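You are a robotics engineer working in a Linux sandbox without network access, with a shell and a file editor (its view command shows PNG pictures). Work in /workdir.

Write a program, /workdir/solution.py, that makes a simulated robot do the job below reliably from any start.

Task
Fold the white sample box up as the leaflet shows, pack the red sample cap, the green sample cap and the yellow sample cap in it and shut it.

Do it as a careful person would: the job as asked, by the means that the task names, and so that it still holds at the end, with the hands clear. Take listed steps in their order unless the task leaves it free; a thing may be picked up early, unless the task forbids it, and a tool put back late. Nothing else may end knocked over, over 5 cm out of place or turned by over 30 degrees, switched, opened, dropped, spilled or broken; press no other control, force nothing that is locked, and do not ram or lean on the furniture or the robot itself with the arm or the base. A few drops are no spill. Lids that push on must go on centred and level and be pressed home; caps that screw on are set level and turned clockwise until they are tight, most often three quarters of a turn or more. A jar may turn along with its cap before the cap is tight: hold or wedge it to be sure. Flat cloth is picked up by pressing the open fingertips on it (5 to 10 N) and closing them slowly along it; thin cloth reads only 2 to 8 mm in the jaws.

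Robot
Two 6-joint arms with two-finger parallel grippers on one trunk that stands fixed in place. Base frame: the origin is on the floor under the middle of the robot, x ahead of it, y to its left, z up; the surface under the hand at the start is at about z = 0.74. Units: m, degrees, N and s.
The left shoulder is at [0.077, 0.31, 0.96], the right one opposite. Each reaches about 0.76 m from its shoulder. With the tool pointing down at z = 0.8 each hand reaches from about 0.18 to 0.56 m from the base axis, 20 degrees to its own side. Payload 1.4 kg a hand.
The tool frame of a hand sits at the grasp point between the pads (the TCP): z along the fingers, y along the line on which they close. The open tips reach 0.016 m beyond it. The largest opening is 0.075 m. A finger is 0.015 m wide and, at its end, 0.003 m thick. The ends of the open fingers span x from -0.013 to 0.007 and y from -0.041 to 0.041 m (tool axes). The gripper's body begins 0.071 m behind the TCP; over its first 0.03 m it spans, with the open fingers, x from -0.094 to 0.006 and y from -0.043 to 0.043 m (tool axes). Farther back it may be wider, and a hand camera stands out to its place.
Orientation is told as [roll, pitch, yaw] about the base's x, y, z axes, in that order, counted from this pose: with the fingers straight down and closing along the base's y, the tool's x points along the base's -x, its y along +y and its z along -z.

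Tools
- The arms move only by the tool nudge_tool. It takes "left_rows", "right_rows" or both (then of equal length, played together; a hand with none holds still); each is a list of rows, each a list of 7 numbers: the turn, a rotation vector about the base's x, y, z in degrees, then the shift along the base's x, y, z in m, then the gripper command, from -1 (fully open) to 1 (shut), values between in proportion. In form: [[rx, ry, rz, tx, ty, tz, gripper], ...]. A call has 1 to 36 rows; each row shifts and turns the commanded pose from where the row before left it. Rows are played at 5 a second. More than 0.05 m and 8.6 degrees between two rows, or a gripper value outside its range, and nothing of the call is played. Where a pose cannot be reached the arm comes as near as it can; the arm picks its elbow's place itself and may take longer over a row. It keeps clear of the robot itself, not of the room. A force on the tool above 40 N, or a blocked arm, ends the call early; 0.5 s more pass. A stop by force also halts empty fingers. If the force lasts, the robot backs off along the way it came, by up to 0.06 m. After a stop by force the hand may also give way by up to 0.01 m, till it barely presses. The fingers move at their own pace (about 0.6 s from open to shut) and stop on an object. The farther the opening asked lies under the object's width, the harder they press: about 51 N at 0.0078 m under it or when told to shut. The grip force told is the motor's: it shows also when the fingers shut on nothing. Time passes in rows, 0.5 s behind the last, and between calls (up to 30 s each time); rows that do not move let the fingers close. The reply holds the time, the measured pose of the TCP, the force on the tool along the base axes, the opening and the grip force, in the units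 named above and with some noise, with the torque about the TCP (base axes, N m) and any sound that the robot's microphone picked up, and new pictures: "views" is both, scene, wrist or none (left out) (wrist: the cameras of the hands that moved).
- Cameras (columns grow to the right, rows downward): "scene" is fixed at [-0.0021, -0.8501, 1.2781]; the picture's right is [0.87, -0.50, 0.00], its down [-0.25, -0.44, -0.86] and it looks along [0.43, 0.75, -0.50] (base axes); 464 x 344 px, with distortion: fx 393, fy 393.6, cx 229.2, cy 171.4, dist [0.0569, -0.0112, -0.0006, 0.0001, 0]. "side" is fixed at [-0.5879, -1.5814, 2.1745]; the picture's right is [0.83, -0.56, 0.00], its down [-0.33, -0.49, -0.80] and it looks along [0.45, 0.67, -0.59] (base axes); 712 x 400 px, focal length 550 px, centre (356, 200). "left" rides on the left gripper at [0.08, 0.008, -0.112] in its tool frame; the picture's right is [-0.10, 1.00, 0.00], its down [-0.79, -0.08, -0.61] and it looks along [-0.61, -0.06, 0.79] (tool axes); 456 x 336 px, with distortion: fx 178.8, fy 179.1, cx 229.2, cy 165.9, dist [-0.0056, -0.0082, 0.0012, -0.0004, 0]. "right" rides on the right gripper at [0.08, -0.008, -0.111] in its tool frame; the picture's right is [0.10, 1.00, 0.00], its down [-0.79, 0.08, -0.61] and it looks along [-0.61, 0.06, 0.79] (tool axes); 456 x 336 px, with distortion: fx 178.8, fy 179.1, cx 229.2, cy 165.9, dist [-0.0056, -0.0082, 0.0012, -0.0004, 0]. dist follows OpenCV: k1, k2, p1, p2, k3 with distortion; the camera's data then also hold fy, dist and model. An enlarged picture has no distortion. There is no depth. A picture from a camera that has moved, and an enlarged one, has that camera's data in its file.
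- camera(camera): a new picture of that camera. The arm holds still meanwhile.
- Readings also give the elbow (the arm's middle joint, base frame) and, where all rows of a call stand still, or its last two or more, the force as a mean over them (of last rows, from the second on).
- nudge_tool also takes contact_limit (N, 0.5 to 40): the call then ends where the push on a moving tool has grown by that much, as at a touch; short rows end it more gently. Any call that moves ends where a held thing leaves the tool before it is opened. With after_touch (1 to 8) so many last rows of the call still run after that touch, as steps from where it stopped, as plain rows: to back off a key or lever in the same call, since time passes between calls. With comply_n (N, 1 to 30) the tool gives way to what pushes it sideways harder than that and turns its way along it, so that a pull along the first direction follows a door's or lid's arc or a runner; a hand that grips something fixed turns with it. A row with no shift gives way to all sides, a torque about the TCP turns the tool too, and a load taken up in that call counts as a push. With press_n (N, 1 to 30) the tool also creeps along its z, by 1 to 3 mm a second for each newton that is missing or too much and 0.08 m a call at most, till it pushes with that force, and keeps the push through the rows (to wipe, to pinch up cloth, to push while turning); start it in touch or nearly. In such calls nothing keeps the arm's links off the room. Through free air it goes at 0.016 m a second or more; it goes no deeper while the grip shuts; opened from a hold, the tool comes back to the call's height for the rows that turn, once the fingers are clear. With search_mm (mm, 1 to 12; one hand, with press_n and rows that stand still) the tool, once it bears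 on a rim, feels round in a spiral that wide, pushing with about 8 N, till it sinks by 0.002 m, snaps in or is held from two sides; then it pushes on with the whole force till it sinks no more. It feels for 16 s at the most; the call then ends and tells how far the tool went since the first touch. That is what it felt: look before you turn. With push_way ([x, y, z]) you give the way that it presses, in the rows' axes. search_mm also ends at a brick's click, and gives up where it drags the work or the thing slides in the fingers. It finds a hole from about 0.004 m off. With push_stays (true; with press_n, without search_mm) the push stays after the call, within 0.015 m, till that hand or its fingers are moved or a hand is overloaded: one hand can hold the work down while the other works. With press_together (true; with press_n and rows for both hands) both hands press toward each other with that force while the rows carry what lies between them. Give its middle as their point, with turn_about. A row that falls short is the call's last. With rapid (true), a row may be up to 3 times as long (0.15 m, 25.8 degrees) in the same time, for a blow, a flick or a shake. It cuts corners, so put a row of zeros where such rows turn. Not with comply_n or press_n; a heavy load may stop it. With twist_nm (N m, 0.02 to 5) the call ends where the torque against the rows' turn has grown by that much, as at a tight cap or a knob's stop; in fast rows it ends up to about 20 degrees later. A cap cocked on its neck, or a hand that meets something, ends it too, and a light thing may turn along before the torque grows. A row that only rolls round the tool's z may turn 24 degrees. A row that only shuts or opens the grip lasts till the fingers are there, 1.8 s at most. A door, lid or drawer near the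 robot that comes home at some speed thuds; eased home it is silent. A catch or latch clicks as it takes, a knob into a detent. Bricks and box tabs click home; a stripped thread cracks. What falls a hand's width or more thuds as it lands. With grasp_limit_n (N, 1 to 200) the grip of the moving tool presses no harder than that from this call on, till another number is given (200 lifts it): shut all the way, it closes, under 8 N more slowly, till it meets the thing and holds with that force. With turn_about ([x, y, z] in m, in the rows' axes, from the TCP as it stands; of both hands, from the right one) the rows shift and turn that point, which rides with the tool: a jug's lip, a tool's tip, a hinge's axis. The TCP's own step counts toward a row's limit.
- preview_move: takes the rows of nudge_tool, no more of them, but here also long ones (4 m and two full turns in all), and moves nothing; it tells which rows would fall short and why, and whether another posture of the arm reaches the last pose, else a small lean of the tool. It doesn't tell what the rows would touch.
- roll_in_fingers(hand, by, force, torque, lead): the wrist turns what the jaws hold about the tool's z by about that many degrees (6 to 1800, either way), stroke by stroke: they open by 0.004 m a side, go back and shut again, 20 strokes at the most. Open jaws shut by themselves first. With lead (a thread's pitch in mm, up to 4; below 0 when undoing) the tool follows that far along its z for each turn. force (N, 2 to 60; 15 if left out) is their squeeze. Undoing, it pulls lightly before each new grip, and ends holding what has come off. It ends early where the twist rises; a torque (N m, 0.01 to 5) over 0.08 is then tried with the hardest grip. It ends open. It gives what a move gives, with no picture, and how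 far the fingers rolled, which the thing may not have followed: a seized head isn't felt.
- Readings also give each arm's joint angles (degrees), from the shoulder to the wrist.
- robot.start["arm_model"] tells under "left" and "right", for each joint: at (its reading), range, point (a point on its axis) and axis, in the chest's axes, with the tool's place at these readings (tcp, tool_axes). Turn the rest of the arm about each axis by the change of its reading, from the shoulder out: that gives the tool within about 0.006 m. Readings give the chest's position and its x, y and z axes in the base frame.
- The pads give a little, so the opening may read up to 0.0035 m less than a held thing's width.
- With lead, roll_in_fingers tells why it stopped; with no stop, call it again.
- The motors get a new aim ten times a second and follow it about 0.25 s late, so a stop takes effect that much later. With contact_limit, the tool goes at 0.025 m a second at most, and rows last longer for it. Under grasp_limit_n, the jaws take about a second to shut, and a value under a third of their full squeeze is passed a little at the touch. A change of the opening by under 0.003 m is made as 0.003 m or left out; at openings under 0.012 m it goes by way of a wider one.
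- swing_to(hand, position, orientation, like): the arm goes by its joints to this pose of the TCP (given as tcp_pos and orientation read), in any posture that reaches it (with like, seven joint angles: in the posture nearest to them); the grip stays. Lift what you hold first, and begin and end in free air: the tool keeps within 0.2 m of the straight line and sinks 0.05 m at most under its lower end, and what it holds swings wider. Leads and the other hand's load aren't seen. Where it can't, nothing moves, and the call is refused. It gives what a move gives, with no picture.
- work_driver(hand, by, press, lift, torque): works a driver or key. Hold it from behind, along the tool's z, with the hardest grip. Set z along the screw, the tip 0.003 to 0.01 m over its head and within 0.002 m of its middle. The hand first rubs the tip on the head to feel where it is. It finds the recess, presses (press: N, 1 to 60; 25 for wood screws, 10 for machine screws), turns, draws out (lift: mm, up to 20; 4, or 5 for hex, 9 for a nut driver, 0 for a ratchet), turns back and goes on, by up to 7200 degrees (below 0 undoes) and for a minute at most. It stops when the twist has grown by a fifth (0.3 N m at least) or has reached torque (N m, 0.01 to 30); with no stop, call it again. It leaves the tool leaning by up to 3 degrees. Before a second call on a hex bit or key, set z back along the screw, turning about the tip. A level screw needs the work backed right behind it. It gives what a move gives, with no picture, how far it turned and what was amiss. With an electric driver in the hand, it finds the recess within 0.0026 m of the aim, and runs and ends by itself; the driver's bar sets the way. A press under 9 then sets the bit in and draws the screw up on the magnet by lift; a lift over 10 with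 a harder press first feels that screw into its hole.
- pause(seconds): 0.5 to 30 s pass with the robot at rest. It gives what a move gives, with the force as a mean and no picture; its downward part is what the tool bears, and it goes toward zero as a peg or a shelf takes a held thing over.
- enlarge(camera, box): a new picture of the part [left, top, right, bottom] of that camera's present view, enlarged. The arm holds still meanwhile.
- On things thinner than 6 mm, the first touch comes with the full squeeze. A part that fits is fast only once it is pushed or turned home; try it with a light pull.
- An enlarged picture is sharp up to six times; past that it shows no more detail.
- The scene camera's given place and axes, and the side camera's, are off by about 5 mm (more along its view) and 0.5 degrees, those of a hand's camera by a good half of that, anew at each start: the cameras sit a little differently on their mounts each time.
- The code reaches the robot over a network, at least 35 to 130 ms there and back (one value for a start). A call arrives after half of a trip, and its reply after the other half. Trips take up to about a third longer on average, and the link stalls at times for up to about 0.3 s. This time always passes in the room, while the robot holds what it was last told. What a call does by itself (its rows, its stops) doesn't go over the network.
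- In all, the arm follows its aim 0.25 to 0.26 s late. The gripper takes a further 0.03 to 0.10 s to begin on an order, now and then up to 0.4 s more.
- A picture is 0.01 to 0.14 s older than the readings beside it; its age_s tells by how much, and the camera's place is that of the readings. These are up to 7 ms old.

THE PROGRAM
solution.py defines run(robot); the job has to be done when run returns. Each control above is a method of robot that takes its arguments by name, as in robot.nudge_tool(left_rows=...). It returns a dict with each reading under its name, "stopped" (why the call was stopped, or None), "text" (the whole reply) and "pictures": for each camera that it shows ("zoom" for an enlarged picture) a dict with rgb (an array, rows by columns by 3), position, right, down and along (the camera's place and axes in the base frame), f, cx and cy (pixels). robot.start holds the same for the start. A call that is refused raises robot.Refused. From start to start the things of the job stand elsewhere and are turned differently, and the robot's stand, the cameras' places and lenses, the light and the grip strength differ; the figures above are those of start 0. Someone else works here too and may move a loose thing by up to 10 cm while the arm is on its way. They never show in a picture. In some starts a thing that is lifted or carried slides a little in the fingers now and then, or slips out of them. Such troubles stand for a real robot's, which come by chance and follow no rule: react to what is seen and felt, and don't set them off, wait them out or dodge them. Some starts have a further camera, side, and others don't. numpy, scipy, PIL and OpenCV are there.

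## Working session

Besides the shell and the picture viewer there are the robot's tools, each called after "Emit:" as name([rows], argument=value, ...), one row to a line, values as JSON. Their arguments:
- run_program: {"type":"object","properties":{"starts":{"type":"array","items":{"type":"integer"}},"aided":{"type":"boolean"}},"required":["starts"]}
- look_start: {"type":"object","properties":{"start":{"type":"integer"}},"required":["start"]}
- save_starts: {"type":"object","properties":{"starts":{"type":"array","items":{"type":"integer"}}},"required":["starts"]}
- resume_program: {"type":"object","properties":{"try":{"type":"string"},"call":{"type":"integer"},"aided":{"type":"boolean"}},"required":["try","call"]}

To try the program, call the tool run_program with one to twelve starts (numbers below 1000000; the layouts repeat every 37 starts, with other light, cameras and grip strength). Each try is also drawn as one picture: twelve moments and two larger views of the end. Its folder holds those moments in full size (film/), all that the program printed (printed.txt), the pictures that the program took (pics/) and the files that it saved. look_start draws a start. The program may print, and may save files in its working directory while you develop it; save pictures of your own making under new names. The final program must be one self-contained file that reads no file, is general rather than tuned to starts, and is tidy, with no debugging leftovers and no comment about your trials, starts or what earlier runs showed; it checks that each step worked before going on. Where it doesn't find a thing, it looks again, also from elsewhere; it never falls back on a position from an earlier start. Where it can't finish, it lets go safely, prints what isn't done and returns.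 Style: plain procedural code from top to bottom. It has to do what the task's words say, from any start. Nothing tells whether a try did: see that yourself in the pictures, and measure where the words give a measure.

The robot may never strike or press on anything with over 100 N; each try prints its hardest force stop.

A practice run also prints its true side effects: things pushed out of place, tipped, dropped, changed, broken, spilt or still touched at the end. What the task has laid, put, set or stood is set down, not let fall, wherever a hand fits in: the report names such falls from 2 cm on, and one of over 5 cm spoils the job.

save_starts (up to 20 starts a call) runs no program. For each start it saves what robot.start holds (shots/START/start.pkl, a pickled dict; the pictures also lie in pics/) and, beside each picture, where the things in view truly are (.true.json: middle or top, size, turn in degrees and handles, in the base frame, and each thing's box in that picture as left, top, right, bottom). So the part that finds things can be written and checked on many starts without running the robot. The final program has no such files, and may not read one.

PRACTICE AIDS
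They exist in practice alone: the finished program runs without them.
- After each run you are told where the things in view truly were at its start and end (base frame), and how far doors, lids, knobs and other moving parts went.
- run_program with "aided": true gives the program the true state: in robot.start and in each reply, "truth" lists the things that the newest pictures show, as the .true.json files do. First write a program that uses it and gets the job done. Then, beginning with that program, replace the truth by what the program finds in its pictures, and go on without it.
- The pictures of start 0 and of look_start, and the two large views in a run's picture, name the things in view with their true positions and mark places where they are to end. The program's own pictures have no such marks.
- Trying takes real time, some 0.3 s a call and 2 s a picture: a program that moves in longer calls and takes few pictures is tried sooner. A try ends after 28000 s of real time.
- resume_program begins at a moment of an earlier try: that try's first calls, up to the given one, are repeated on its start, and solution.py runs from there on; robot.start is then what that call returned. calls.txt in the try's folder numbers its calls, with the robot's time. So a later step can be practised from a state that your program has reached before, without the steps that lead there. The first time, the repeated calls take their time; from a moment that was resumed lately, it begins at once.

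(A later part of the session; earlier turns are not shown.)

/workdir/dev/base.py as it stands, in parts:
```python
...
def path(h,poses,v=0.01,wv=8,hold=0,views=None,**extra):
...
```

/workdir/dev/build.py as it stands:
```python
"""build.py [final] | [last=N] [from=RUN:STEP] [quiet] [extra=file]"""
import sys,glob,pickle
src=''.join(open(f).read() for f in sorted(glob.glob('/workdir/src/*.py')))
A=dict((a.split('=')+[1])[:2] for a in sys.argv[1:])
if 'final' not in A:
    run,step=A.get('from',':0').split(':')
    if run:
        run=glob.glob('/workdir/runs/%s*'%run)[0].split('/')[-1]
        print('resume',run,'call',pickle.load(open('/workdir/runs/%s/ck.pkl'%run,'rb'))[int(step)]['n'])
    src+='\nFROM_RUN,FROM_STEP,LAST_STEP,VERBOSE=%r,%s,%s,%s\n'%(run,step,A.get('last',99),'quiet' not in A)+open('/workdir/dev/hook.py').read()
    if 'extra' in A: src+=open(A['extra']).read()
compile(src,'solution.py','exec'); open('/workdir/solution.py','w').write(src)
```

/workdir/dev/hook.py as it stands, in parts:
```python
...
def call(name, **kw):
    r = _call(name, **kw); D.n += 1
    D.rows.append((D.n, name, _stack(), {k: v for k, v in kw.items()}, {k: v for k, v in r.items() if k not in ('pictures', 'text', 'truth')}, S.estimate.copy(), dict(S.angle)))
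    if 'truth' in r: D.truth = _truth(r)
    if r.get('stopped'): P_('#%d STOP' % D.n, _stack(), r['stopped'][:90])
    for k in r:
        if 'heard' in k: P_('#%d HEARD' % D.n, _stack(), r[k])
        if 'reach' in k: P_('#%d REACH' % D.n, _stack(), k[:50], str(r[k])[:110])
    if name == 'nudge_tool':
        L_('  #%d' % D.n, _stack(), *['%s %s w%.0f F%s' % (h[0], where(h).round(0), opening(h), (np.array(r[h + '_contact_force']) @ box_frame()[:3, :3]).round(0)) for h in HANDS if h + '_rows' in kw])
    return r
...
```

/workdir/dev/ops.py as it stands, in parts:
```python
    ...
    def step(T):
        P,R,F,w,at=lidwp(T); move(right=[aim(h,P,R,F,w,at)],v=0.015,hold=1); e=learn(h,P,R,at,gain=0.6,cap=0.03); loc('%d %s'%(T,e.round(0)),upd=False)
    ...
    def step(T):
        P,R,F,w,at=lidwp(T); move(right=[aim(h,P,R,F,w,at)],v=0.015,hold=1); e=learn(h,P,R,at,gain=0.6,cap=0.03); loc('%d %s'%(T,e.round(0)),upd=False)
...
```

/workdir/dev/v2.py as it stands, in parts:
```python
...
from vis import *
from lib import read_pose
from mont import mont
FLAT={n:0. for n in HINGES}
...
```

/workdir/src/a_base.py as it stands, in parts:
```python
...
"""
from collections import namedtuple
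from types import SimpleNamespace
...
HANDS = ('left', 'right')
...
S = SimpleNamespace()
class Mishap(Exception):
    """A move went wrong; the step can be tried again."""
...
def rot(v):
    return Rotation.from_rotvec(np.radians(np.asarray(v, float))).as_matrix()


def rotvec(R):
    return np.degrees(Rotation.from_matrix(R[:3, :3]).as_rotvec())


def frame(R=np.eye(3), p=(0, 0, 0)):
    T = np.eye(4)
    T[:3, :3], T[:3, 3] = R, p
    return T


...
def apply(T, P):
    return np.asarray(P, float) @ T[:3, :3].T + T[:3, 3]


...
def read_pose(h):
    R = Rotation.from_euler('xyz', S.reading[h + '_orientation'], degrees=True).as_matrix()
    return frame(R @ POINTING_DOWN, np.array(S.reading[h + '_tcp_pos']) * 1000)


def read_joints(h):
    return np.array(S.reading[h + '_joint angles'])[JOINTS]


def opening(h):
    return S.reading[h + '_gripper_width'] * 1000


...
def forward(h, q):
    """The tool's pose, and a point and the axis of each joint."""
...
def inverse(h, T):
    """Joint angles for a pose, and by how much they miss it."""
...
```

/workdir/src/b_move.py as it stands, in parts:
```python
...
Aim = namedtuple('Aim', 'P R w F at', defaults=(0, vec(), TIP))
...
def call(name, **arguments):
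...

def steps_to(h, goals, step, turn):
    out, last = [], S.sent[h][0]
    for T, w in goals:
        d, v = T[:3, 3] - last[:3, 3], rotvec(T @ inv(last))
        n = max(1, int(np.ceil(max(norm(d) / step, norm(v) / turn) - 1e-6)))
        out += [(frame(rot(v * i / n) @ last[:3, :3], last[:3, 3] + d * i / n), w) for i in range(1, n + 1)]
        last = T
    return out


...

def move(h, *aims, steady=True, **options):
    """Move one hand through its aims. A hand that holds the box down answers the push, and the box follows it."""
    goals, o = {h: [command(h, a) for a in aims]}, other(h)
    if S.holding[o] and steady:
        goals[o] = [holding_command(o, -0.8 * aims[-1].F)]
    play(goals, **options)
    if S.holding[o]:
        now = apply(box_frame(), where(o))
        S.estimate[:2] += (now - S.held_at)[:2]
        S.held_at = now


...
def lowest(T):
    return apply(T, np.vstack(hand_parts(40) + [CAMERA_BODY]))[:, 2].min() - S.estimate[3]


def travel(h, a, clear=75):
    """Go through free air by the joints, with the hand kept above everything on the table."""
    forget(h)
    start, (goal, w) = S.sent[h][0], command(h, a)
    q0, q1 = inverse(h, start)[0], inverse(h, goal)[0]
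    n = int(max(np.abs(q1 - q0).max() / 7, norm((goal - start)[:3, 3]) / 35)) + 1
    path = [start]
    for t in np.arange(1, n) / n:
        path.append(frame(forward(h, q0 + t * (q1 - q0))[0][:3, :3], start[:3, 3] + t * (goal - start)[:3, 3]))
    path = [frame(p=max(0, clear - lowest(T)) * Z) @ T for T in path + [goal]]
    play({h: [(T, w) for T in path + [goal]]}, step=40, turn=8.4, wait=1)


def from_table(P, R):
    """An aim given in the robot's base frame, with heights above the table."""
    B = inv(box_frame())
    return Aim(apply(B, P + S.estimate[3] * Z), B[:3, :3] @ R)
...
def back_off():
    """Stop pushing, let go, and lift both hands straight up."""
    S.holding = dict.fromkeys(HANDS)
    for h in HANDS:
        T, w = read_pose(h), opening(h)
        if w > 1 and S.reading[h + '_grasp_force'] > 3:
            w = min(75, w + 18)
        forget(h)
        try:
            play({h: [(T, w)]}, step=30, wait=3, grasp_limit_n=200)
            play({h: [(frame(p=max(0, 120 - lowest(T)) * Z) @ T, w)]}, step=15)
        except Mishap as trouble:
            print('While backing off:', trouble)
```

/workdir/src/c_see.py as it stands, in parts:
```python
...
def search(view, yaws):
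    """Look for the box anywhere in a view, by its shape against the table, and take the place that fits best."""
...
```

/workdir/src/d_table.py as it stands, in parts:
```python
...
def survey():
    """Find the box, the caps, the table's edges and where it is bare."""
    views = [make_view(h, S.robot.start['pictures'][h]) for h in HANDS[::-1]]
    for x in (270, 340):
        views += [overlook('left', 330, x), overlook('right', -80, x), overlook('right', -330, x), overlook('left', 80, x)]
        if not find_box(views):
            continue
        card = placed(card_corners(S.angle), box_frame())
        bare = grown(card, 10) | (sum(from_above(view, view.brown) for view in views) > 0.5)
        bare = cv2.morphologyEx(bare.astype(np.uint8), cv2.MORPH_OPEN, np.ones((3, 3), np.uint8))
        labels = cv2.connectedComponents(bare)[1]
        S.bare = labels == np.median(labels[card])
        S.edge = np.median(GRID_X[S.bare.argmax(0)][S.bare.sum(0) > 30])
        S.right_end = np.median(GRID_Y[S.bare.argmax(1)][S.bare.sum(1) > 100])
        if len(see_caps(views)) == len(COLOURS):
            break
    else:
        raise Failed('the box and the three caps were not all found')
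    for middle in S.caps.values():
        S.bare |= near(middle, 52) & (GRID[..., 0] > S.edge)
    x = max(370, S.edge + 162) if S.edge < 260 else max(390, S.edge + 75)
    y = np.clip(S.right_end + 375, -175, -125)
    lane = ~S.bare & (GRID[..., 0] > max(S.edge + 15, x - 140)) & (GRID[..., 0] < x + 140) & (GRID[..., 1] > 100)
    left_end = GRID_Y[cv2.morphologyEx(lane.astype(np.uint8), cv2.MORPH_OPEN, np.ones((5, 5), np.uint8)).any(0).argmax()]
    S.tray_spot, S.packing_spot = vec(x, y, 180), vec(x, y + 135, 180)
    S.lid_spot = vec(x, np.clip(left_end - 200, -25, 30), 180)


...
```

```bash
cd /workdir; head -5 runs/073_start2/printed.txt | cut -c1-220; head -75 runs/073_start2/log.txt | cut -c1-170
```

```text
edge 180 right -550 [ 370. -175.  180.] [370.  30. 180.] box 410,-181,172 (409,-180,172) {'red': [280.0, 176.0], 'green': [502.0, 149.0], 'yellow': [387.0, 131.0]}
1@8 the caps are out of the way x0: box 410,-181,172 (409,-180,172)
2@8 the card lies where it is folded x1: box 377,-175,179 (377,-173,178)
#39 REACH fold_side/crease right hand out of reach, approached as far as the  row 1 (row 1: the arm would meet the robot's body; short by 0.004 m and 1.0 degrees)
#40 REACH fold_side/crease right hand out of reach, approached as far as the  row 1 (row 1: the arm would meet the robot's body; short by 0.041 m and 7.0 degrees)
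  #1 survey/survey/overlook/travel l [ 129. -329.  203.] w75 F[-1. -1.  0.]
  #3 survey/survey/overlook/travel r [132.  79. 208.] w75 F[-0.  1.  0.]
  #5 survey/survey/overlook/travel r [132. 333. 205.] w75 F[1. 0. 0.]
  #7 survey/survey/overlook/travel l [131. -83. 207.] w75 F[ 1.  0. -0.]
#0 SEE r survey/survey/find_box NO 40/0.14 box 400,0,180 (409,-180,172)
#0 SEE l survey/survey/find_box NO 41/0.16 box 400,0,180 (409,-180,172)
#2 SEE l survey/survey/find_box NO 34/0.18 box 400,0,180 (409,-180,172)
#4 SEE r survey/survey/find_box NO 51/0.20 box 400,0,180 (409,-180,172)
#6 SEE r survey/survey/find_box NO 59/0.24 box 400,0,180 (409,-180,172)
#8 SEE l survey/survey/find_box NO 54/0.19 box 400,0,180 (409,-180,172)
#0 SEE r survey/survey/find_box/search ok 299/0.99 box 413,-184,170 (409,-180,172)
#0 SEE l survey/survey/find_box ok 184/0.98 box 411,-182,171 (409,-180,172)
#2 SEE l survey/survey/find_box ok 144/0.95 box 411,-182,172 (409,-180,172)
#4 SEE r survey/survey/find_box ok 257/0.98 box 410,-182,171 (409,-180,172)
#6 SEE r survey/survey/find_box ok 270/0.99 box 410,-182,172 (409,-180,172)
#8 SEE l survey/survey/find_box ok 203/0.98 box 410,-181,172 (409,-180,172)
#8 CAPS red [280. 176.][278. 177.] green [502. 149.][496. 147.] yellow [387. 131.][381. 129.]
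edge 180 right -550 [ 370. -175.  180.] [370.  30. 180.] box 410,-181,172 (409,-180,172) {'red': [280.0, 176.0], 'green': [502.0, 149.0], 'yellow': [387.0, 131.0]}
==== step 1 call 8 the caps are out of the way
1@8 the caps are out of the way x0: box 410,-181,172 (409,-180,172)
==== step 2 call 8 the card lies where it is folded
  #9 go_to/drag/hold/travel r [-120.  120.   76.] w0 F[0. 1. 0.]
#10 SEE r go_to/drag/hold/look ok 132/1.00 box 410,-181,172 (409,-180,172)
  #11 go_to/drag/hold r [-122.  119.   14.] w0 F[ 0.  1. -0.]
  #12 go_to/drag/hold r [-120.  120.    4.] w0 F[0. 0. 1.]
  #13 go_to/drag/hold r [-120.  120.    3.] w0 F[ 0. -1.  8.]
  #14 go_to/drag/hold/travel l [  20. -180.   76.] w0 F[-1.  0. -0.]
#15 SEE l go_to/drag/hold/look ok 202/0.90 box 412,-183,172 (409,-180,172)
  #16 go_to/drag/hold l [  19. -181.   13.] w0 F[-0.  1. -0.] r [-119.  120.    3.] w0 F[1. 0. 7.]
  #17 go_to/drag/hold l [  21. -181.    4.] w0 F[ 0. -1.  2.] r [-119.  119.    3.] w0 F[-1. -0.  6.]
  #18 go_to/drag/hold l [  22. -182.    3.] w0 F[ 0. -1.  6.]
  #19 go_to/drag l [  12. -178.    3.] w0 F[-4.  2.  7.] r [-124.  122.    3.] w0 F[-3.  3.  8.]
     lag l [ 8.3 -2.4 -0.4] aim [  20. -180.    3.]
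     lag r [ 4.  -1.9 -0.2] aim [-120.  120.    3.]
  #20 go_to/drag l [  19. -178.    3.] w0 F[-2.  0.  5.] r [-121.  120.    3.] w0 F[-2.  1.  6.]
  #21 go_to/drag l [  17. -178.    3.] w0 F[-1.  1.  7.] r [-123.  121.    3.] w0 F[0. 1. 8.]
  #22 go_to/drag l [  17. -181.    5.] w0 F[-1.  0.  1.] r [-120.  120.    4.] w0 F[-1.  0.  0.]
  #23 go_to/drag l [  20. -183.   89.] w0 F[-1.  0. -1.] r [-119.  121.   91.] w0 F[-0.  0. -0.]
#24 SEE r go_to/drag/look ok 139/1.00 box 377,-175,179 (377,-173,178)
2@8 the card lies where it is folded x1: box 377,-175,179 (377,-173,178)
==== step 3 call 24 a side is up
  #25 fold_side/hold/travel l [  3. -45.  77.] w0 F[-1.  1. -0.]
#26 SEE l fold_side/hold/look ok 194/0.88 box 377,-177,179 (377,-173,178)
  #27 fold_side/hold l [  3. -46.  14.] w0 F[ 0. -0.  0.]
  #28 fold_side/hold l [  6. -50.   3.] w0 F[-1. -1.  2.]
  #29 fold_side/hold l [  9. -53.  -0.] w0 F[ 0. -1. 18.]
  #30 fold_side/pass_behind l [  9. -53.  -0.] w0 F[-0. -2. 19.] r [-43. 121.  98.] w0 F[ 0. -1.  1.]
  #31 fold_side/pass_behind l [  9. -53.  -0.] w0 F[-0. -2. 20.] r [ 43. 121. 100.] w0 F[0. 0. 0.]
  #32 fold_side/crease/travel r [107.  43.  71.] w75 F[0. 0. 1.]
#33 SEE r fold_side/crease/look ok 139/0.99 box 377,-175,178 (377,-173,178)
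  #34 fold_side/crease/settle l [  9. -52.  -0.] w0 F[ 1. -1. 18.] r [106.  44.  13.] w75 F[-0. -0.  0.]
     lag r [ 0.4  0.8 -1.9] aim [69. 45. 13.]
  #35 fold_side/crease/settle l [  9. -52.  -0.] w0 F[ 1. -1. 19.] r [107.  45.  11.] w75 F[-1. -0.  1.]
     lag r [-0.2  0.2  0.1] aim [69. 45. 13.]
  #36 fold_side/crease l [  9. -52.  -1.] w0 F[ 0. -1. 18.] r [108.  46.   2.] w75 F[ 2. -1.  8.]
  #37 fold_side/crease l [  9. -52.  -1.] w0 F[-1. -1. 17.] r [114.  48.  -0.] w75 F[ 1. -1. 26.]
  #38 fold_side/crease l [  9. -52.  -1.] w0 F[ 1. -1. 17.] r [112.  48.  -0.] w66 F[ 1. -0. 28.]
#39 REACH fold_side/crease right hand out of reach, approached as far as the  row 1 (row 1: the arm would meet the robot's body; short by 0.004 m and 1.0 degrees)
  #39 fold_side/crease l [  9. -52.  -1.] w0 F[ 0. -1. 18.] r [113.  47.   1.] w66 F[ 0. -1. 24.]
#40 REACH fold_side/crease right hand out of reach, approached as far as the  row 1 (row 1: the arm would meet the robot's body; short by 0.041 m and 7.0 degrees)
  #40 fold_side/crease l [  9. -52.  -1.] w0 F[ 0. -2. 19.] r [117.  48.   1.] w75 F[ 3.  0. 27.]
#41 STOP fold_side/crease stopped in row 3 (right hand): the arm was blocked (hand on something outside); the comman
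#41 REACH fold_side/crease right hand out of reach, approached as far as the  row 3 (row 3: the arm would meet the robot's body; short by 0.003 m and 4.0 degrees)
  #41 fold_side/crease l [  6. -46.   6.] w0 F[-0. -1.  0.] r [106.  46.   5.] w75 F[ 0. -0.  0.]
  #42 recover/back_off l [  6. -48.   5.] w0 F[ 0.  0. -0.]
  #43 recover/back_off l [ 10. -52. 116.] w0 F[ 2. -2. -0.]
  #44 recover/back_off r [112.  48.   4.] w75 F[-0.  1.  1.]
  #45 recover/back_off r [120.  49. 117.] w75 F[ 1.  0. -1.]
  #46 recover/overlook/travel l [ 125. -504.  196.] w74 F[ 1. -0.  0.]
  #48 recover/overlook/travel r [115.  63. 200.] w75 F[ 0. -1.  0.]
  #50 recover/overlook/travel r [111. 208. 202.] w75 F[ 0. -0. -0.]
  #52 recover/overlook/travel l [ 115. -177.  199.] w74 F[ 0. -0. -0.]
#47 SEE l recover/find_box ok 131/0.94 box 377,-175,178 (378,-174,178) rs=1
#49 SEE r recover/find_box ok 269/0.99 box 378,-177,178 (378,-174,178) rs=2
#51 SEE r recover/find_box ok 278/0.99 box 378,-176,178 (378,-174,178) rs=1
```

```bash
cd /workdir; cat > dev/L.py <<'EOF'
"""offline access to the program and to a run's records"""
import sys,glob,pickle,types,os
os.chdir('/workdir')
exec(''.join(open(f).read() for f in sorted(glob.glob('/workdir/src/*.py'))))
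np.set_printoptions(suppress=True,linewidth=220)
def rundir(r): return sorted(glob.glob('/workdir/runs/%s*'%r))[0]
def load(r,what): return pickle.load(open(rundir(r)+'/%s.pkl'%what,'rb'))
def restore(blob,reading=None):
    S.__dict__.update(pickle.loads(blob)); S.holding={h:a and Aim(*a) for h,a in S.holding.items()}
    if reading: S.reading=reading
EOF
python3 - <<'EOF'
exec(open('/workdir/dev/L.py').read())
R=load('073','rows'); ck=load('073','ck'); restore(ck[3]['S'])
for n,name,st,kw,r,est,ang in R:
    if n in(36,37,38,39,40,41): print(n,r['right_joint angles'],r['right_tcp_pos'],r['right_orientation'],r['right_elbow'],[ (k,v) for k,v in r.items() if 'reach' in k], len(kw['right_rows']))
print(S.arm['right'].range, S.arm['right'].points.round(0))
EOF
```

```text
36 [27.6, 14.8, 0.0, 146.5, 13.7, 85.0, -60.2] [0.2676, -0.218, 0.7582] [-1.9, -6.8, 88.1] [0.137, -0.26, 1.215] [] 5
37 [27.5, 15.3, 0.0, 147.0, 13.8, 84.8, -60.2] [0.2626, -0.22, 0.7557] [-0.9, -6.5, 88.0] [0.139, -0.2589, 1.215] [] 4
38 [27.6, 15.4, 0.0, 146.8, 13.6, 85.0, -60.4] [0.264, -0.22, 0.7555] [-1.1, -6.4, 88.2] [0.1399, -0.258, 1.214] [] 8
39 [27.7, 15.2, 0.0, 146.6, 14.2, 84.9, -60.4] [0.2635, -0.2196, 0.7567] [-0.9, -6.4, 88.3] [0.1391, -0.2592, 1.2152] [('right hand out of reach, approached as far as the arm can', "row 1 (row 1: the arm would meet the robot's body; short by 0.004 m and 1.0 degrees)")] 10
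40 [27.8, 15.1, 0.0, 146.8, 15.0, 84.6, -60.1] [0.2591, -0.22, 0.7567] [0.0, -6.3, 88.0] [0.1381, -0.2589, 1.2152] [('right hand out of reach, approached as far as the arm can', "row 1 (row 1: the arm would meet the robot's body; short by 0.041 m and 7.0 degrees)")] 2
41 [27.0, 14.7, 0.0, 145.4, 15.5, 84.6, -61.2] [0.2702, -0.2185, 0.761] [-1.2, -6.8, 88.5] [0.1381, -0.2602, 1.2149] [('right hand out of reach, approached as far as the arm can', "row 3 (row 3: the arm would meet the robot's body; short by 0.003 m and 4.0 degrees)")] 7
[[-148.  173.]
 [ -88.  118.]
 [   2.  175.]
 [ -88.   88.]
 [   2.  178.]
 [-118.  118.]] [[  60. -300.  919.]
 [  77. -290.  960.]
 [ 130. -260. 1217.]
 [ 349. -137. 1223.]
 [ 384. -117. 1148.]
 [ 349. -137. 1113.]]
```

View /workdir/runs/073_start2/film.png

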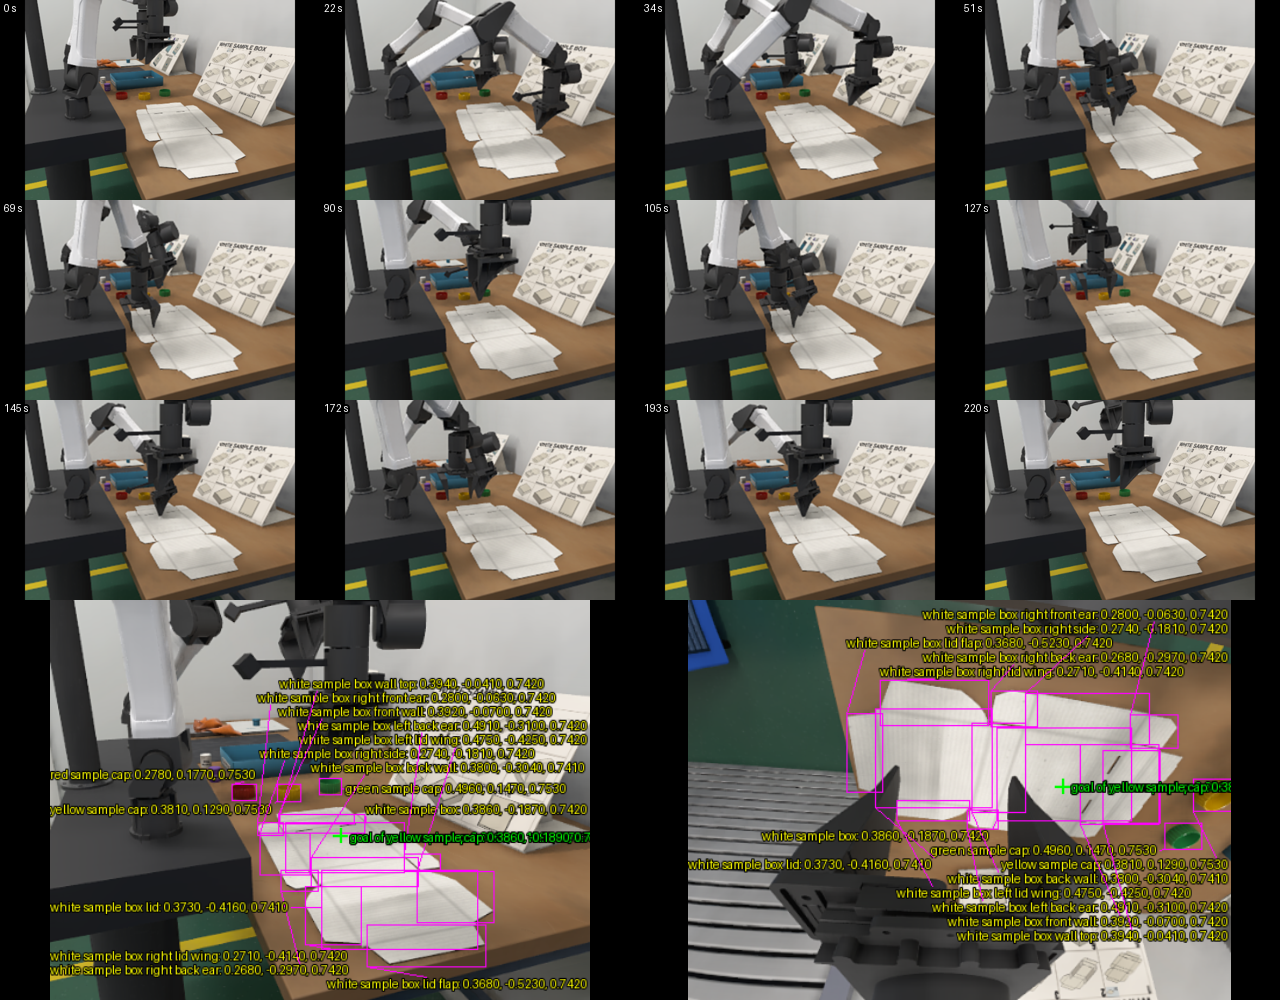

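```bash
cd /workdir; python3 - <<'EOF'
exec(open('/workdir/dev/L.py').read())
R=load('073','rows'); ck=load('073','ck'); restore(ck[3]['S'])
T=S.sent['right'][0]
for n,name,st,kw,r,est,ang in R:
    if n>24 and 'right_rows' in kw:
        for row in kw['right_rows']:
            T=frame(rot(row[:3])@T[:3,:3],T[:3,3]+1000*np.array(row[3:6]))
            if n in(38,39,40): print(n,T[:3,3].round(0),T[:3,2].round(2),inverse('right',T)[0].round(0),round(row[6],2))
    if n==40: print(r.keys()); break
EOF
grep -n -i "body" runs/*/printed.txt | grep -v "^runs/073" | cut -c1-220 | head
```

```text
38 [ 222. -230.  738.] [-0.13  0.11 -0.99] [ 27.  19. 149.  15.  81. -60.] 1.0
38 [ 222. -230.  738.] [-0.13  0.11 -0.99] [ 27.  19. 149.  15.  81. -60.] 1.0
38 [ 222. -230.  738.] [-0.13  0.11 -0.99] [ 27.  19. 149.  15.  81. -60.] 1.0
38 [ 222. -230.  738.] [-0.13  0.11 -0.99] [ 27.  19. 149.  15.  81. -60.] 1.0
38 [ 222. -230.  738.] [-0.13  0.11 -0.99] [ 27.  19. 149.  15.  81. -60.] 1.0
38 [ 222. -230.  738.] [-0.13  0.11 -0.99] [ 27.  19. 149.  15.  81. -60.] 1.0
38 [ 222. -230.  738.] [-0.13  0.11 -0.99] [ 27.  19. 149.  15.  81. -60.] 1.0
38 [ 222. -230.  738.] [-0.13  0.11 -0.99] [ 27.  19. 149.  15.  81. -60.] 1.0
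39 [ 209. -230.  742.] [-0.18  0.11 -0.98] [ 28.  19. 149.  18.  79. -60.] 1.0
39 [ 220. -226.  744.] [-0.21  0.12 -0.97] [ 26.  21. 145.  22.  78. -61.] 1.0
39 [ 233. -223.  745.] [-0.23  0.13 -0.96] [ 25.  23. 141.  25.  78. -63.] 1.0
39 [ 245. -220.  745.] [-0.26  0.14 -0.96] [ 23.  26. 137.  28.  77. -65.] 1.0
39 [ 258. -218.  744.] [-0.28  0.14 -0.95] [ 22.  28. 132.  31.  76. -67.] 1.0
39 [ 271. -216.  743.] [-0.3   0.15 -0.94] [ 21.  31. 128.  34.  76. -69.] 1.0
39 [ 283. -214.  740.] [-0.33  0.15 -0.93] [ 20.  35. 123.  37.  75. -71.] 1.0
39 [ 295. -212.  736.] [-0.35  0.16 -0.92] [ 20.  38. 119.  40.  75. -72.] 1.0
39 [ 307. -211.  731.] [-0.37  0.16 -0.91] [ 19.  41. 114.  43.  74. -74.] 1.0
39 [ 307. -211.  731.] [-0.37  0.16 -0.91] [ 19.  41. 114.  43.  74. -74.] 1.0
40 [ 284. -216.  763.] [-0.47  0.14 -0.87] [ 19.  38. 113.  53.  74. -72.] -1.0
40 [ 284. -216.  763.] [-0.47  0.14 -0.87] [ 19.  38. 113.  53.  74. -72.] -1.0
dict_keys(['stopped', 'clock', 'left_tcp_pos', 'left_orientation', 'left_contact_force', 'left_ft_torque', 'left_gripper_width', 'left_grasp_force', 'left_joint angles', 'left_elbow', 'right_tcp_pos', 'right_orientation', 'right_contact_force', 'right_ft_torque', 'right_gripper_width', 'right_grasp_force', 'right_joint angles', 'right_elbow', 'right hand out of reach, approached as far as the arm can', "left joints allow a turn about the tool's z of", "right joints allow a turn about the tool's z of", 'chest position', 'chest axes'])
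runs/022_start2/printed.txt:2:REACH 4 right hand out of reach, approached as far as the arm can row 15 (row 15: the arm would meet the robot's body; short by 0.005 m and 1.0 de
runs/027_start2/printed.txt:14:REACH 68 right hand out of reach, approached as far as the arm can row 1 (row 1: the arm would meet the robot's body; short by 0.008 m and 1.0 degr
```

```bash
cd /workdir; grep -n -E "#(10[4-9]|11[0-4]) " runs/073_start2/log.txt | cut -c1-190; python3 - <<'EOF'
exec(open('/workdir/dev/L.py').read())
R=load('073','rows'); ck=load('073','ck'); restore(ck[3]['S'])
T=S.sent['left'][0]
for n,name,st,kw,r,est,ang in R:
    if n>24 and 'left_rows' in kw:
        for row in kw['left_rows']: T=frame(rot(row[:3])@T[:3,:3],T[:3,3]+1000*np.array(row[3:6]))
        S.reading=r
        if r['stopped']: T=read_pose('left')
        if n in(28,29,31,56,109,110,111,112): print(n,st,T[:3,3].round(0),(T-read_pose('left'))[:3,3].round(0),rotvec(T@inv(read_pose('left'))).round(0),read_joints('left'))
EOF
```

```text
140:  #104 recover/overlook/travel r [109. 210. 202.] w75 F[1. 0. 0.]
141:  #106 recover/overlook/travel l [ 118. -181.  164.] w75 F[ 0. -0.  0.]
144:#105 SEE r recover/find_box ok 276/0.99 box 381,-179,177 (381,-177,177)
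145:#107 SEE l recover/find_box ok 219/0.98 box 381,-179,177 (381,-177,177) rs=1
146:#107 CAPS red [280. 173.][278. 177.] green [502. 148.][496. 147.] yellow [384. 127.][381. 129.]
147:  #108 fold_side/hold/travel l [  8. -50.  32.] w0 F[-0.  0.  0.]
148:#109 SEE l fold_side/hold/look ok 173/0.81 box 381,-179,178 (381,-177,177) rs=1
149:  #110 fold_side/hold l [  3. -41.   3.] w0 F[ 3. -3.  8.]
150:  #111 fold_side/hold l [  4. -40.   1.] w0 F[ 4. -6. 16.]
151:  #112 fold_side/hold l [  8. -44.  -9.] w0 F[ 3. -6. 30.]
152:#113 STOP fold_side/crease/travel stopped in row 1 (left hand): the arm was blocked (hand on something outside); the command
153:  #113 fold_side/crease/travel r [111. 208. 203.] w75 F[-1.  0. -0.]
154:  #114 recover/back_off l [-42.  32.  72.] w0 F[0. 0. 0.]
28 fold_side/hold [ 365. -119.  750.] [ -4.   2. -11.] [ 1.  1. -0.] [49.9 53.9 79.  23.3 88.9 44.6]
29 fold_side/hold [325. -56. 686.] [-42.  62. -71.] [14.  8. -0.] [50.  54.1 79.2 23.7 89.1 44.4]
31 fold_side/pass_behind [325. -56. 686.] [-42.  62. -70.] [14.  8. -0.] [50.  54.1 79.3 23.7 89.1 44.4]
56 fold_side/hold [ 374. -127.  768.] [ 2. -4.  5.] [-2. -0.  0.] [49.9 54.7 76.8 25.3 88.9 43.6]
110 fold_side/hold [ 377. -129.  768.] [-2.  4.  8.] [1. 1. 1.] [49.6 56.  75.9 22.2 87.5 42.9]
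111 fold_side/hold [ 372. -122.  749.] [-6. 12. -8.] [3. 1. 1.] [49.4 56.7 74.9 22.9 86.5 43. ]
112 fold_side/hold [333. -60. 684.] [-42.  70. -64.] [15.  6.  0.] [49.5 58.5 73.1 25.7 86.5 42.9]
```

```bash
cd /workdir; sed -n 36,42p runs/073_start2/calls.txt; grep -a -h REACH runs/*/printed.txt | grep -v "^#" | cut -c1-260 | sort | uniq | head -12
```

```text
36 52.6 s nudge_tool
37 54.1 s nudge_tool
38 61.3 s nudge_tool
39 62.2 s nudge_tool
40 63.6 s nudge_tool
41 64.7 s nudge_tool
42 66.2 s nudge_tool
30.0 [ 5. -0.  4.] 60.0 [ 17. -10.   2.] 90.0 [ 22. -27.   1.] 120.0 [ 28. -38.  -0.] REACH 62 right hand out of reach, approached as far as the arm can row 3 (row 3: the arm would meet the other arm; short by 0.01 m and 1.0 degrees)
50 [-2.  6.  1.] 75 [-1.  4.  2.] 95 [-1. -0.  2.] 115 [-0. -4.  0.] REACH 371 right hand out of reach, approached as far as the arm can row 1 (row 1: the arm would meet the other arm; short by 0.003 m and 0.0 degrees
REACH 1 left hand out of reach, approached as far as the arm can row 10 (row 10: the arm would meet the other arm; short by 0.033 m and 3.0 degre
REACH 101 right hand out of reach, approached as far as the arm can row 1 (row 1: the arm would meet the other arm; short by 0.011 m and 1.0 degrees
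REACH 102 right hand out of reach, approached as far as the arm can row 1 (row 1: the arm would meet the other arm; short by 0.009 m and 2.0 degrees
REACH 103 right hand out of reach, approached as far as the arm can row 1 (row 1: the arm would meet the other arm; short by 0.014 m and 2.0 degrees
REACH 121 left hand out of reach, approached as far as the arm can row 7 (row 7: joint 6 at its end (1 is at the shoulder); short by 0.006 m and 1.
REACH 124 left hand out of reach, approached as far as the arm can row 1 (row 1: joint 6 at its end (1 is at the shoulder); short by 0.004 m and 2.
REACH 128 left hand out of reach, approached as far as the arm can row 16 (row 16: the arm can't take that pose from this posture; short by 0.012 m
REACH 129 left hand out of reach, approached as far as the arm can row 3 (row 3: joint 6 at its end (1 is at the shoulder); short by 0.011 m and 1.
REACH 140 left hand out of reach, approached as far as the arm can row 1 (row 1: the arm can't take that pose from this posture; short by 0.007 m a
REACH 2 left hand out of reach, approached as far as the arm can row 1 (row 1: the arm would meet the other arm; short by 0.014 m and 0.0 degrees
```

```bash
cd /workdir; python3 - <<'EOF'
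import re
s=open('src/a_base.py').read()
s=s.replace("from collections import namedtuple","import re\nfrom collections import namedtuple")
open('src/a_base.py','w').write(s)
s=open('src/b_move.py').read()
a=s.index('def steps_to'); b=s.index('def move(')
s=s[:a]+'''def part_way(A, B, t):
    return frame(rot(t * rotvec(B @ inv(A))) @ A[:3, :3], A[:3, 3] + t * (B - A)[:3, 3])


def steps_to(h, goals, step, turn):
    out, last = [], S.sent[h][0]
    for T, w in goals:
        n = max(1, int(np.ceil(max(norm((T - last)[:3, 3]) / step, norm(rotvec(T @ inv(last))) / turn) - 1e-6)))
        out += [(part_way(last, T, i / n), w) for i in range(1, n + 1)]
        last = T
    return out


def row_between(A, B, w):
    return [float(v) for v in (*rotvec(B @ inv(A)), *(B - A)[:3, 3] / 1000, np.clip(1 - w / 37.5, -1, 1))]


def play(goals, step=20, turn=8, wait=0, **options):
    """Send commanded poses as rows, the hands in step. A row that falls short ends its call; the rest is sent anew."""
    paths = {h: steps_to(h, G, step, turn) for h, G in goals.items()}
    n = max(map(len, paths.values())) + wait
    paths = {h: path + path[-1:] * (n - len(path)) for h, path in paths.items()}
    for _ in range(n // 36 + 4):
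        poses = {h: [S.sent[h]] + steps_to(h, path[:36], 49, 8.5)[:36] for h, path in paths.items()}
        count = max(map(len, poses.values())) - 1
        poses = {h: P + P[-1:] * (count + 1 - len(P)) for h, P in poses.items()}
        rows = {h + '_rows': [row_between(A, B, w) for (A, _), (B, w) in zip(P, P[1:])] for h, P in poses.items()}
        reply = call('nudge_tool', **rows, **options)
        short = {h: re.search(r'row (\\d+):.*?short by ([\\d.]+) m and ([\\d.]+)', str(v)) for h in paths
                 for k, v in reply.items() if k.startswith(h + ' hand out of reach')}
        count = min([count] + [int(m[1]) for m in short.values() if m])
        for h, P in poses.items():
            (A, _), (B, w) = P[count - 1:count + 1]
            if short.get(h):
                missed = (1000 * float(short[h][2]) + 3 * float(short[h][3])) / (
                    norm((B - A)[:3, 3]) + 3 * norm(rotvec(B @ inv(A))) + 0.1)
                B = part_way(B, A, min(missed, 1))
            S.sent[h] = read_pose(h) if reply.get('stopped') else B, w
        if reply.get('stopped'):
            raise Mishap(reply['stopped'])
        paths = {h: path[count:] for h, path in paths.items()}
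        if not any(paths.values()):
            return
    raise Mishap('an arm cannot get to where it is wanted')


def take_stock(h):
    """In free air a hand stands where it was sent; if it doesn't, its command is taken from its reading."""
    T, (sent, w) = read_pose(h), S.sent[h]
    astray = norm((T - sent)[:3, 3]) > 9 or norm(rotvec(T @ inv(sent))) > 3
    if astray:
        S.sent[h] = T, w
    return astray


'''+s[b:]
s=s.replace('''    play({h: [(T, w) for T in path + [goal]]}, step=40, turn=8.4, wait=1)
''','''    play({h: [(T, w) for T in path + [goal]]}, step=40, turn=8.4, wait=1)
    if take_stock(h):
        if norm((S.sent[h][0] - goal)[:3, 3]) > 40:
            raise Mishap('the %s hand is held up' % h)
        play({h: [(goal, w)]}, wait=1)
''')
s=s.replace('''            play({h: [(frame(p=max(0, 120 - lowest(T)) * Z) @ T, w)]}, step=15)
        except Mishap as trouble:
            print('While backing off:', trouble)
''','''            play({h: [(frame(p=max(0, 90 - lowest(T)) * Z) @ T, w)]}, step=15, wait=1)
        except Mishap as trouble:
            print('While backing off:', trouble)
        take_stock(h)
''')
open('src/b_move.py','w').write(s)
s=open('src/d_table.py').read()
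s=s.replace("x = max(370, S.edge + 162) if S.edge < 260 else max(390, S.edge + 75)","x = max(402, S.edge + (165 if S.edge < 258 else 80))")
open('src/d_table.py','w').write(s)
EOF
python3 dev/build.py last=6
```

```text
(no output)
```

Emit:
run_program(starts=[2], aided=true)

```text
start 2: the program ran to its end; ended at 261 s after 168 calls; force stops 0; side effects: sample carton is still touched; picture: runs/074_start2/film.png
truly, at the start (base frame, m): white sample box middle [0.409, -0.18, 0.741], turned 172.0 degrees; red sample cap middle [0.278, 0.177, 0.753], turned 145.0 degrees; white sample box inside top [0.409, -0.182, 0.743], turned 172.0 degrees; green sample cap middle [0.496, 0.147, 0.753], turned 28.0 degrees; yellow sample cap middle [0.381, 0.129, 0.753], turned 1.0 degrees; white sample box right side middle [0.298, -0.164, 0.741], turned to 0.0 degrees (shut 90.0, open 0.0); white sample box right front ear middle [0.315, -0.048, 0.741], turned to -0.0 degrees (shut 90.0, open 0.0); white sample box front wall middle [0.426, -0.064, 0.741], turned to -0.0 degrees (shut 90.0, open 0.0); white sample box right back ear middle [0.282, -0.28, 0.741], turned to 0.0 degrees (shut 90.0, open 0.0); purple paste jar middle [0.235, 0.345, 0.759], turned -90.0 degrees; white sample box inner wall middle [0.434, -0.007, 0.741], turned to 0.0 degrees (shut 90.0, open 0.0); white sample box wall top middle [0.43, -0.035, 0.741], turned to -0.0 degrees (shut 90.0, open 0.0); white sample box back wall middle [0.393, -0.296, 0.741], turned to -0.0 degrees (shut 90.0, open 0.0); white sample box left side middle [0.52, -0.196, 0.741], turned to 0.0 degrees (shut 90.0, open 0.0); teal box middle [0.42, 0.43, 0.767], turned -90.0 degrees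; white sample box left front ear middle [0.537, -0.08, 0.741], turned to -0.0 degrees (shut 90.0, open 0.0)
truly, at the end (base frame, m): white sample box middle [0.401, -0.164, 0.741], turned 179.0 degrees; red sample cap middle [0.278, 0.177, 0.753], turned 145.0 degrees; white sample box inside top [0.401, -0.166, 0.743], turned 179.0 degrees; green sample cap middle [0.496, 0.147, 0.753], turned 28.0 degrees; yellow sample cap middle [0.381, 0.129, 0.753], turned 1.0 degrees; white sample box front wall middle [0.403, -0.047, 0.742], turned to 0.1 degrees (shut 90.0, open 0.0); white sample box right back ear middle [0.338, -0.249, 0.771], turned to 94.1 degrees (shut 90.0, open 0.0); white sample box wall top middle [0.403, -0.018, 0.742], turned to -0.0 degrees (shut 90.0, open 0.0); white sample box right side middle [0.311, -0.163, 0.767], turned to 82.4 degrees (shut 90.0, open 0.0); white sample box back wall middle [0.399, -0.281, 0.741], turned to 0.0 degrees (shut 90.0, open 0.0); white sample box right front ear middle [0.295, -0.051, 0.764], turned to -37.5 degrees (shut 90.0, open 0.0); white sample box left side middle [0.49, -0.166, 0.767], turned to 83.4 degrees (shut 90.0, open 0.0); white sample box inner wall middle [0.404, 0.01, 0.742], turned to 0.0 degrees (shut 90.0, open 0.0); white sample box left back ear middle [0.46, -0.255, 0.77], turned to 86.1 degrees (shut 90.0, open 0.0); white sample box left front ear middle [0.512, -0.057, 0.764], turned to -44.8 degrees (shut 90.0, open 0.0); white sample box lid middle [0.397, -0.393, 0.741], turned to -0.0 degrees (shut 90.0, open 0.0)
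truly, parts that move: white sample box right side turns from 90 (shut) to 0 (open) degrees: 0 at the start, 0 to 160.2 on the way, 82.4 at the end; white sample box right front ear turns from 90 (shut) to 0 (open) degrees: -0 at the start, -75.7 to -0 on the way, -37.5 at the end; white sample box front wall turns from 90 (shut) to 0 (open) degrees: -0 at the start, -0 to 0.2 on the way, 0.1 at the end; white sample box right back ear turns from 90 (shut) to 0 (open) degrees: 0 at the start, -75.7 to 172 on the way, 94.1 at the end; white sample box inner wall turns from 90 (shut) to 0 (open) degrees: 0 at the start, 0 to 0.1 on the way, 0 at the end; white sample box wall top turns from 90 (shut) to 0 (open) degrees: -0 at the start, -0 to -0 on the way, -0 at the end; white sample box back wall turns from 90 (shut) to 0 (open) degrees: -0 at the start, -0 to 0.1 on the way, 0 at the end; white sample box left side turns from 90 (shut) to 0 (open) degrees: 0 at the start, 0 to 161.2 on the way, 83.4 at the end
rees)
#72 REACH fold_side/crease right hand out of reach, approached as far as the  row 1 (row 1: the arm would meet the other arm; short by 0.008 m and 2.0 degrees)
#73 REACH fold_side/crease right hand out of reach, approached as far as the  row 1 (row 1: the arm would meet the other arm; short by 0.007 m and 4.0 degrees)
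#74 REACH fold_side/crease right hand out of reach, approached as far as the  row 1 (row 1: the arm would meet the other arm; short by 0.011 m and 8.0 degrees)
Trouble before a side is up: an arm cannot get to where it is wanted
#75 REACH recover/back_off left hand out of reach, approached as far as the a row 1 (row 1: the arm would meet the other arm; short by 0.003 m and 1.0 degrees)
#76 REACH recover/back_off left hand out of reach, approached as far as the a row 1 (row 1: the arm would meet the other arm; short by 0.03 m and 5.0 degrees)
#77 REACH recover/back_off left hand out of reach, approached as far as the a row 1 (row 1: the arm would meet the other arm; short by 0.029 m and 4.0 degrees)
#78 REACH recover/back_off left hand out of reach, approached as far as the a row 1 (row 1: the arm would meet the other arm; short by 0.042 m and 6.0 degrees)
While backing off: an arm cannot get to where it is wanted
#80 REACH recover/back_off right hand out of reach, approached as far as the  row 1 (row 1: the arm would meet the other arm; short by 0.006 m and 0.0 degrees)
#81 REACH recover/back_off right hand out of reach, approached as far as the  row 1 (row 1: the arm would meet the other arm; short by 0.019 m and 0.0 degrees)
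#82 REACH recover/back_off right hand out of reach, approached as far as the  row 1 (row 1: the arm would meet the other arm; short by 0.032 m and 0.0 degrees)
#83 REACH recover/back_off right hand out of reach, approached as far as the  row 1 (row 1: the arm would meet the other arm; short by 0.046 m and 0.0 degrees)
While backing off: an arm cannot get to where it is wanted
#84 REACH recover/overlook/travel left hand out of reach, approached as far as the a row 1 (row 1: the arm would meet the other arm; short by 0.018 m and 0.0 degrees)
Trouble before a side is up: the left hand is held up
4@59 a side is up x2: box 401,-165,179 (401,-164,179) rs=88 ls=96 rfe=-38 rbe=-38 lfe=-45 lbe=-45
5@136 a back ear is in x1: box 401,-166,179 (401,-164,179) rs=88 ls=83 rfe=-38 rbe=-38 lfe=-45 lbe=87
6@152 a back ear is in x1: box 400,-166,179 (401,-164,179) rs=83 ls=84 rfe=-38 rbe=90(94) lfe=-45 lbe=87
calls 168 clock 261.1
```

```bash
cd /workdir; cat >> dev/L.py <<'EOF'
def _chain(a,b,r,n): return [(*(np.array(a,float)+(np.array(b,float)-a)*t),r) for t in np.linspace(0,1,n)]
_BODY=np.array([(x,y,-75,13) for x in(-84,-58,-32,-6) for y in(-31,0,31)]+_chain((-44,0,-112),(-44,0,-175),29,4)+_chain((0,0,-150),(60,0,-131),9,4)+[(90,0,-121,19)],float)
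_FINGER=np.array([(0,1.6,13,3),(0,2,4,4),(-10,2,4,4),(1,3,-9,5),(-22,3,-9,5),(1,6,-24,6),(-18,6,-24,6),(-36,6,-24,6),(-4,13,-50,11),(-30,13,-50,11),(-52,13,-48,11),(-72,13,-56,10),(-88,13,-60,8)],float)
def spheres(h,q,w):
    T,pts,axs=forward(h,q)
    F=_FINGER+[0,w/2,0,0]; H=np.vstack([F,F*[1,-1,1,1],_BODY]); H=np.c_[apply(T,H[:,:3]),H[:,3]]
    out=(pts[4]-pts[5])@axs[4]; o=axs[4]*np.sign(out); c=pts[4]-o*abs(out)
    wrist=[(*(c+o*40),36),(*(c+o*66),36),(*c,30),(*pts[3],36),(*((pts[3]+c+o*70)/2),28)]
    A=np.vstack([H,wrist,_chain(pts[2],pts[3],33,8)[:-1],_chain(pts[1],pts[2],36,8)])
    return A,['finger']*26+['rail']*12+['motor']*4+['cam']*5+['wrist']*5+['fore']*7+['upper']*8
def arm_gap(ql,wl,qr,wr):
    A,na=spheres('left',ql,wl); B,nb=spheres('right',qr,wr)
    G=norm(A[:,None,:3]-B[None,:,:3],axis=2)-A[:,None,3]-B[None,:,3]; i,j=np.unravel_index(G.argmin(),G.shape)
    return '%4.0f %s/%s'%(G.min(),na[i],nb[j])
EOF
python3 - <<'EOF'
s=open('/workdir/dev/hook.py').read()
s=s.replace("S.estimate.copy(), dict(S.angle)))","S.estimate.copy(), dict(S.angle), dict(S.sent)))")
open('/workdir/dev/hook.py','w').write(s)
exec(open('/workdir/dev/L.py').read())
R=load('074','rows'); ck=load('074','ck'); restore(ck[4]['S'])
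T={h:S.sent[h][0] for h in HANDS}
for n,name,st,kw,r,est,ang in R:
    if 59<n<74 and name=='nudge_tool':
        sh=[v for k,v in r.items() if 'reach' in k]; k=int(sh[0].split()[1]) if sh else 99
        for h in HANDS:
            for row in kw.get(h+'_rows',[])[:k]: T[h]=frame(rot(row[:3])@T[h][:3,:3],T[h][:3,3]+1000*np.array(row[3:6]))
        S.reading=r; qc={h:inverse(h,T[h])[0] for h in HANDS}; qm={h:read_joints(h) for h in HANDS}; w={h:opening(h) for h in HANDS}
        print(n,st[-14:],'cc',arm_gap(qc['left'],0,qc['right'],w['right']),'| mc',arm_gap(qm['left'],0,qc['right'],w['right']),'| cm',arm_gap(qc['left'],0,qm['right'],w['right']),'| mm',arm_gap(qm['left'],0,qm['right'],w['right']),sh[0][:8]+sh[0][-30:] if sh else '')
        if n==72: break
EOF
grep -E "SEE|====" runs/074_start2/log.txt | sed -n '19,60p' | cut -c1-190
```

```text
60 de/pass_behind cc  105 wrist/finger | mc   75 wrist/finger | cm  104 wrist/finger | mm   73 wrist/finger 
61 de/pass_behind cc  107 wrist/finger | mc   74 wrist/rail | cm  107 wrist/finger | mm   73 wrist/rail 
62 /crease/travel cc   27 wrist/finger | mc   20 wrist/rail | cm   29 wrist/finger | mm   19 wrist/finger 
64 /crease/settle cc   20 wrist/finger | mc    3 rail/finger | cm   20 wrist/finger | mm    2 rail/finger 
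65 /crease/settle cc   20 wrist/finger | mc    4 finger/finger | cm   20 wrist/finger | mm    4 rail/finger 
66 ld_side/crease cc   25 wrist/finger | mc    8 finger/finger | cm   22 wrist/finger | mm    5 finger/finger 
67 ld_side/crease cc   32 rail/finger | mc   20 finger/finger | cm   23 wrist/finger | mm    7 finger/finger 
68 ld_side/crease cc   35 rail/finger | mc   27 finger/finger | cm   31 wrist/finger | mm   11 finger/finger 
69 ld_side/crease cc   20 wrist/wrist | mc   14 rail/wrist | cm   11 wrist/rail | mm   -2 rail/rail 
70 ld_side/crease cc   18 wrist/rail | mc    1 wrist/wrist | cm    8 wrist/rail | mm   -5 rail/rail 
71 ld_side/crease cc    4 wrist/rail | mc  -10 rail/rail | cm    4 wrist/rail | mm  -11 rail/rail row 2 (rrt by 0.011 m and 2.0 degrees)
72 ld_side/crease cc    1 wrist/rail | mc   -8 rail/rail | cm    1 wrist/rail | mm  -12 rail/rail row 1 (rrt by 0.008 m and 2.0 degrees)
#26 SEE l fold_side/hold/look ok 193/0.89 box 402,-178,178 (402,-173,177)
#33 SEE r fold_side/crease/look ok 138/0.99 box 403,-175,177 (402,-173,178)
#42 SEE r fold_side/crease/look ok 125/0.99 box 403,-174,177 (402,-173,178) rs=11
#44 SEE r fold_side/push_over/look ok 134/0.95 box 404,-174,177 (402,-173,178) rs=11
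#59 SEE r fold_side/look ok 165/0.93 box 404,-174,178 (403,-174,178) rs=88 rfe=-39 rbe=-37
==== step 4 call 59 a side is up
#63 SEE r fold_side/crease/look ok 138/0.96 box 403,-173,178 (403,-174,178) rs=88 rfe=-39 rbe=-37
#91 SEE l recover/find_box ok 192/0.97 box 398,-133,178 (401,-127,179) rs=88 ls=15 rfe=-39 rbe=-37
#93 SEE r recover/find_box ok 344/0.96 box 401,-131,179 (401,-127,179) rs=88 ls=14 rfe=-39 rbe=-37
#95 SEE r recover/find_box ok 323/0.98 box 402,-131,179 (401,-127,179) rs=88 ls=13 rfe=-38 rbe=-37
#97 SEE l recover/find_box ok 379/0.95 box 401,-130,179 (401,-127,179) rs=87 ls=13 rfe=-38 rbe=-37
#99 SEE r fold_side/go_to/drag/hold/look ok 136/0.96 box 400,-129,179 (401,-127,179) rs=87 ls=13 rfe=-38 rbe=-37
#104 SEE l fold_side/go_to/drag/hold/look ok 207/0.94 box 403,-128,179 (401,-127,179) rs=88 ls=13 rfe=-38 rbe=-38
#113 SEE r fold_side/go_to/drag/look ok 144/0.96 box 401,-166,180 (402,-164,180) rs=88 ls=13 rfe=-38 rbe=-38
#115 SEE l fold_side/hold/look ok 245/0.90 box 401,-167,180 (402,-164,180) rs=89 ls=13 rfe=-38 rbe=-38
#120 SEE r fold_side/push_over/look ok 135/0.93 box 401,-165,179 (402,-164,180) rs=89 ls=13 rfe=-38 rbe=-38
#136 SEE r fold_side/look ok 208/0.91 box 401,-165,179 (401,-164,179) rs=88 ls=96 rfe=-38 rbe=-38 lfe=-45 lbe=-45
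==== step 5 call 136 a back ear is in
#138 SEE r fold_ear/look ok 138/0.97 box 403,-166,179 (401,-164,179) rs=88 ls=96 rfe=-38 rbe=-38 lfe=-45 lbe=-46
#152 SEE r fold_ear/look ok 150/0.98 box 401,-166,179 (401,-164,179) rs=88 ls=83 rfe=-38 rbe=-38 lfe=-45 lbe=87
==== step 6 call 152 a back ear is in
#154 SEE r fold_ear/look ok 195/0.98 box 400,-166,179 (401,-164,179) rs=88 ls=84 rfe=-38 rbe=-38 lfe=-45 lbe=87
#168 SEE r fold_ear/look ok 155/0.96 box 400,-166,179 (401,-164,179) rs=83 ls=84 rfe=-38 rbe=90(94) lfe=-45 lbe=87
```

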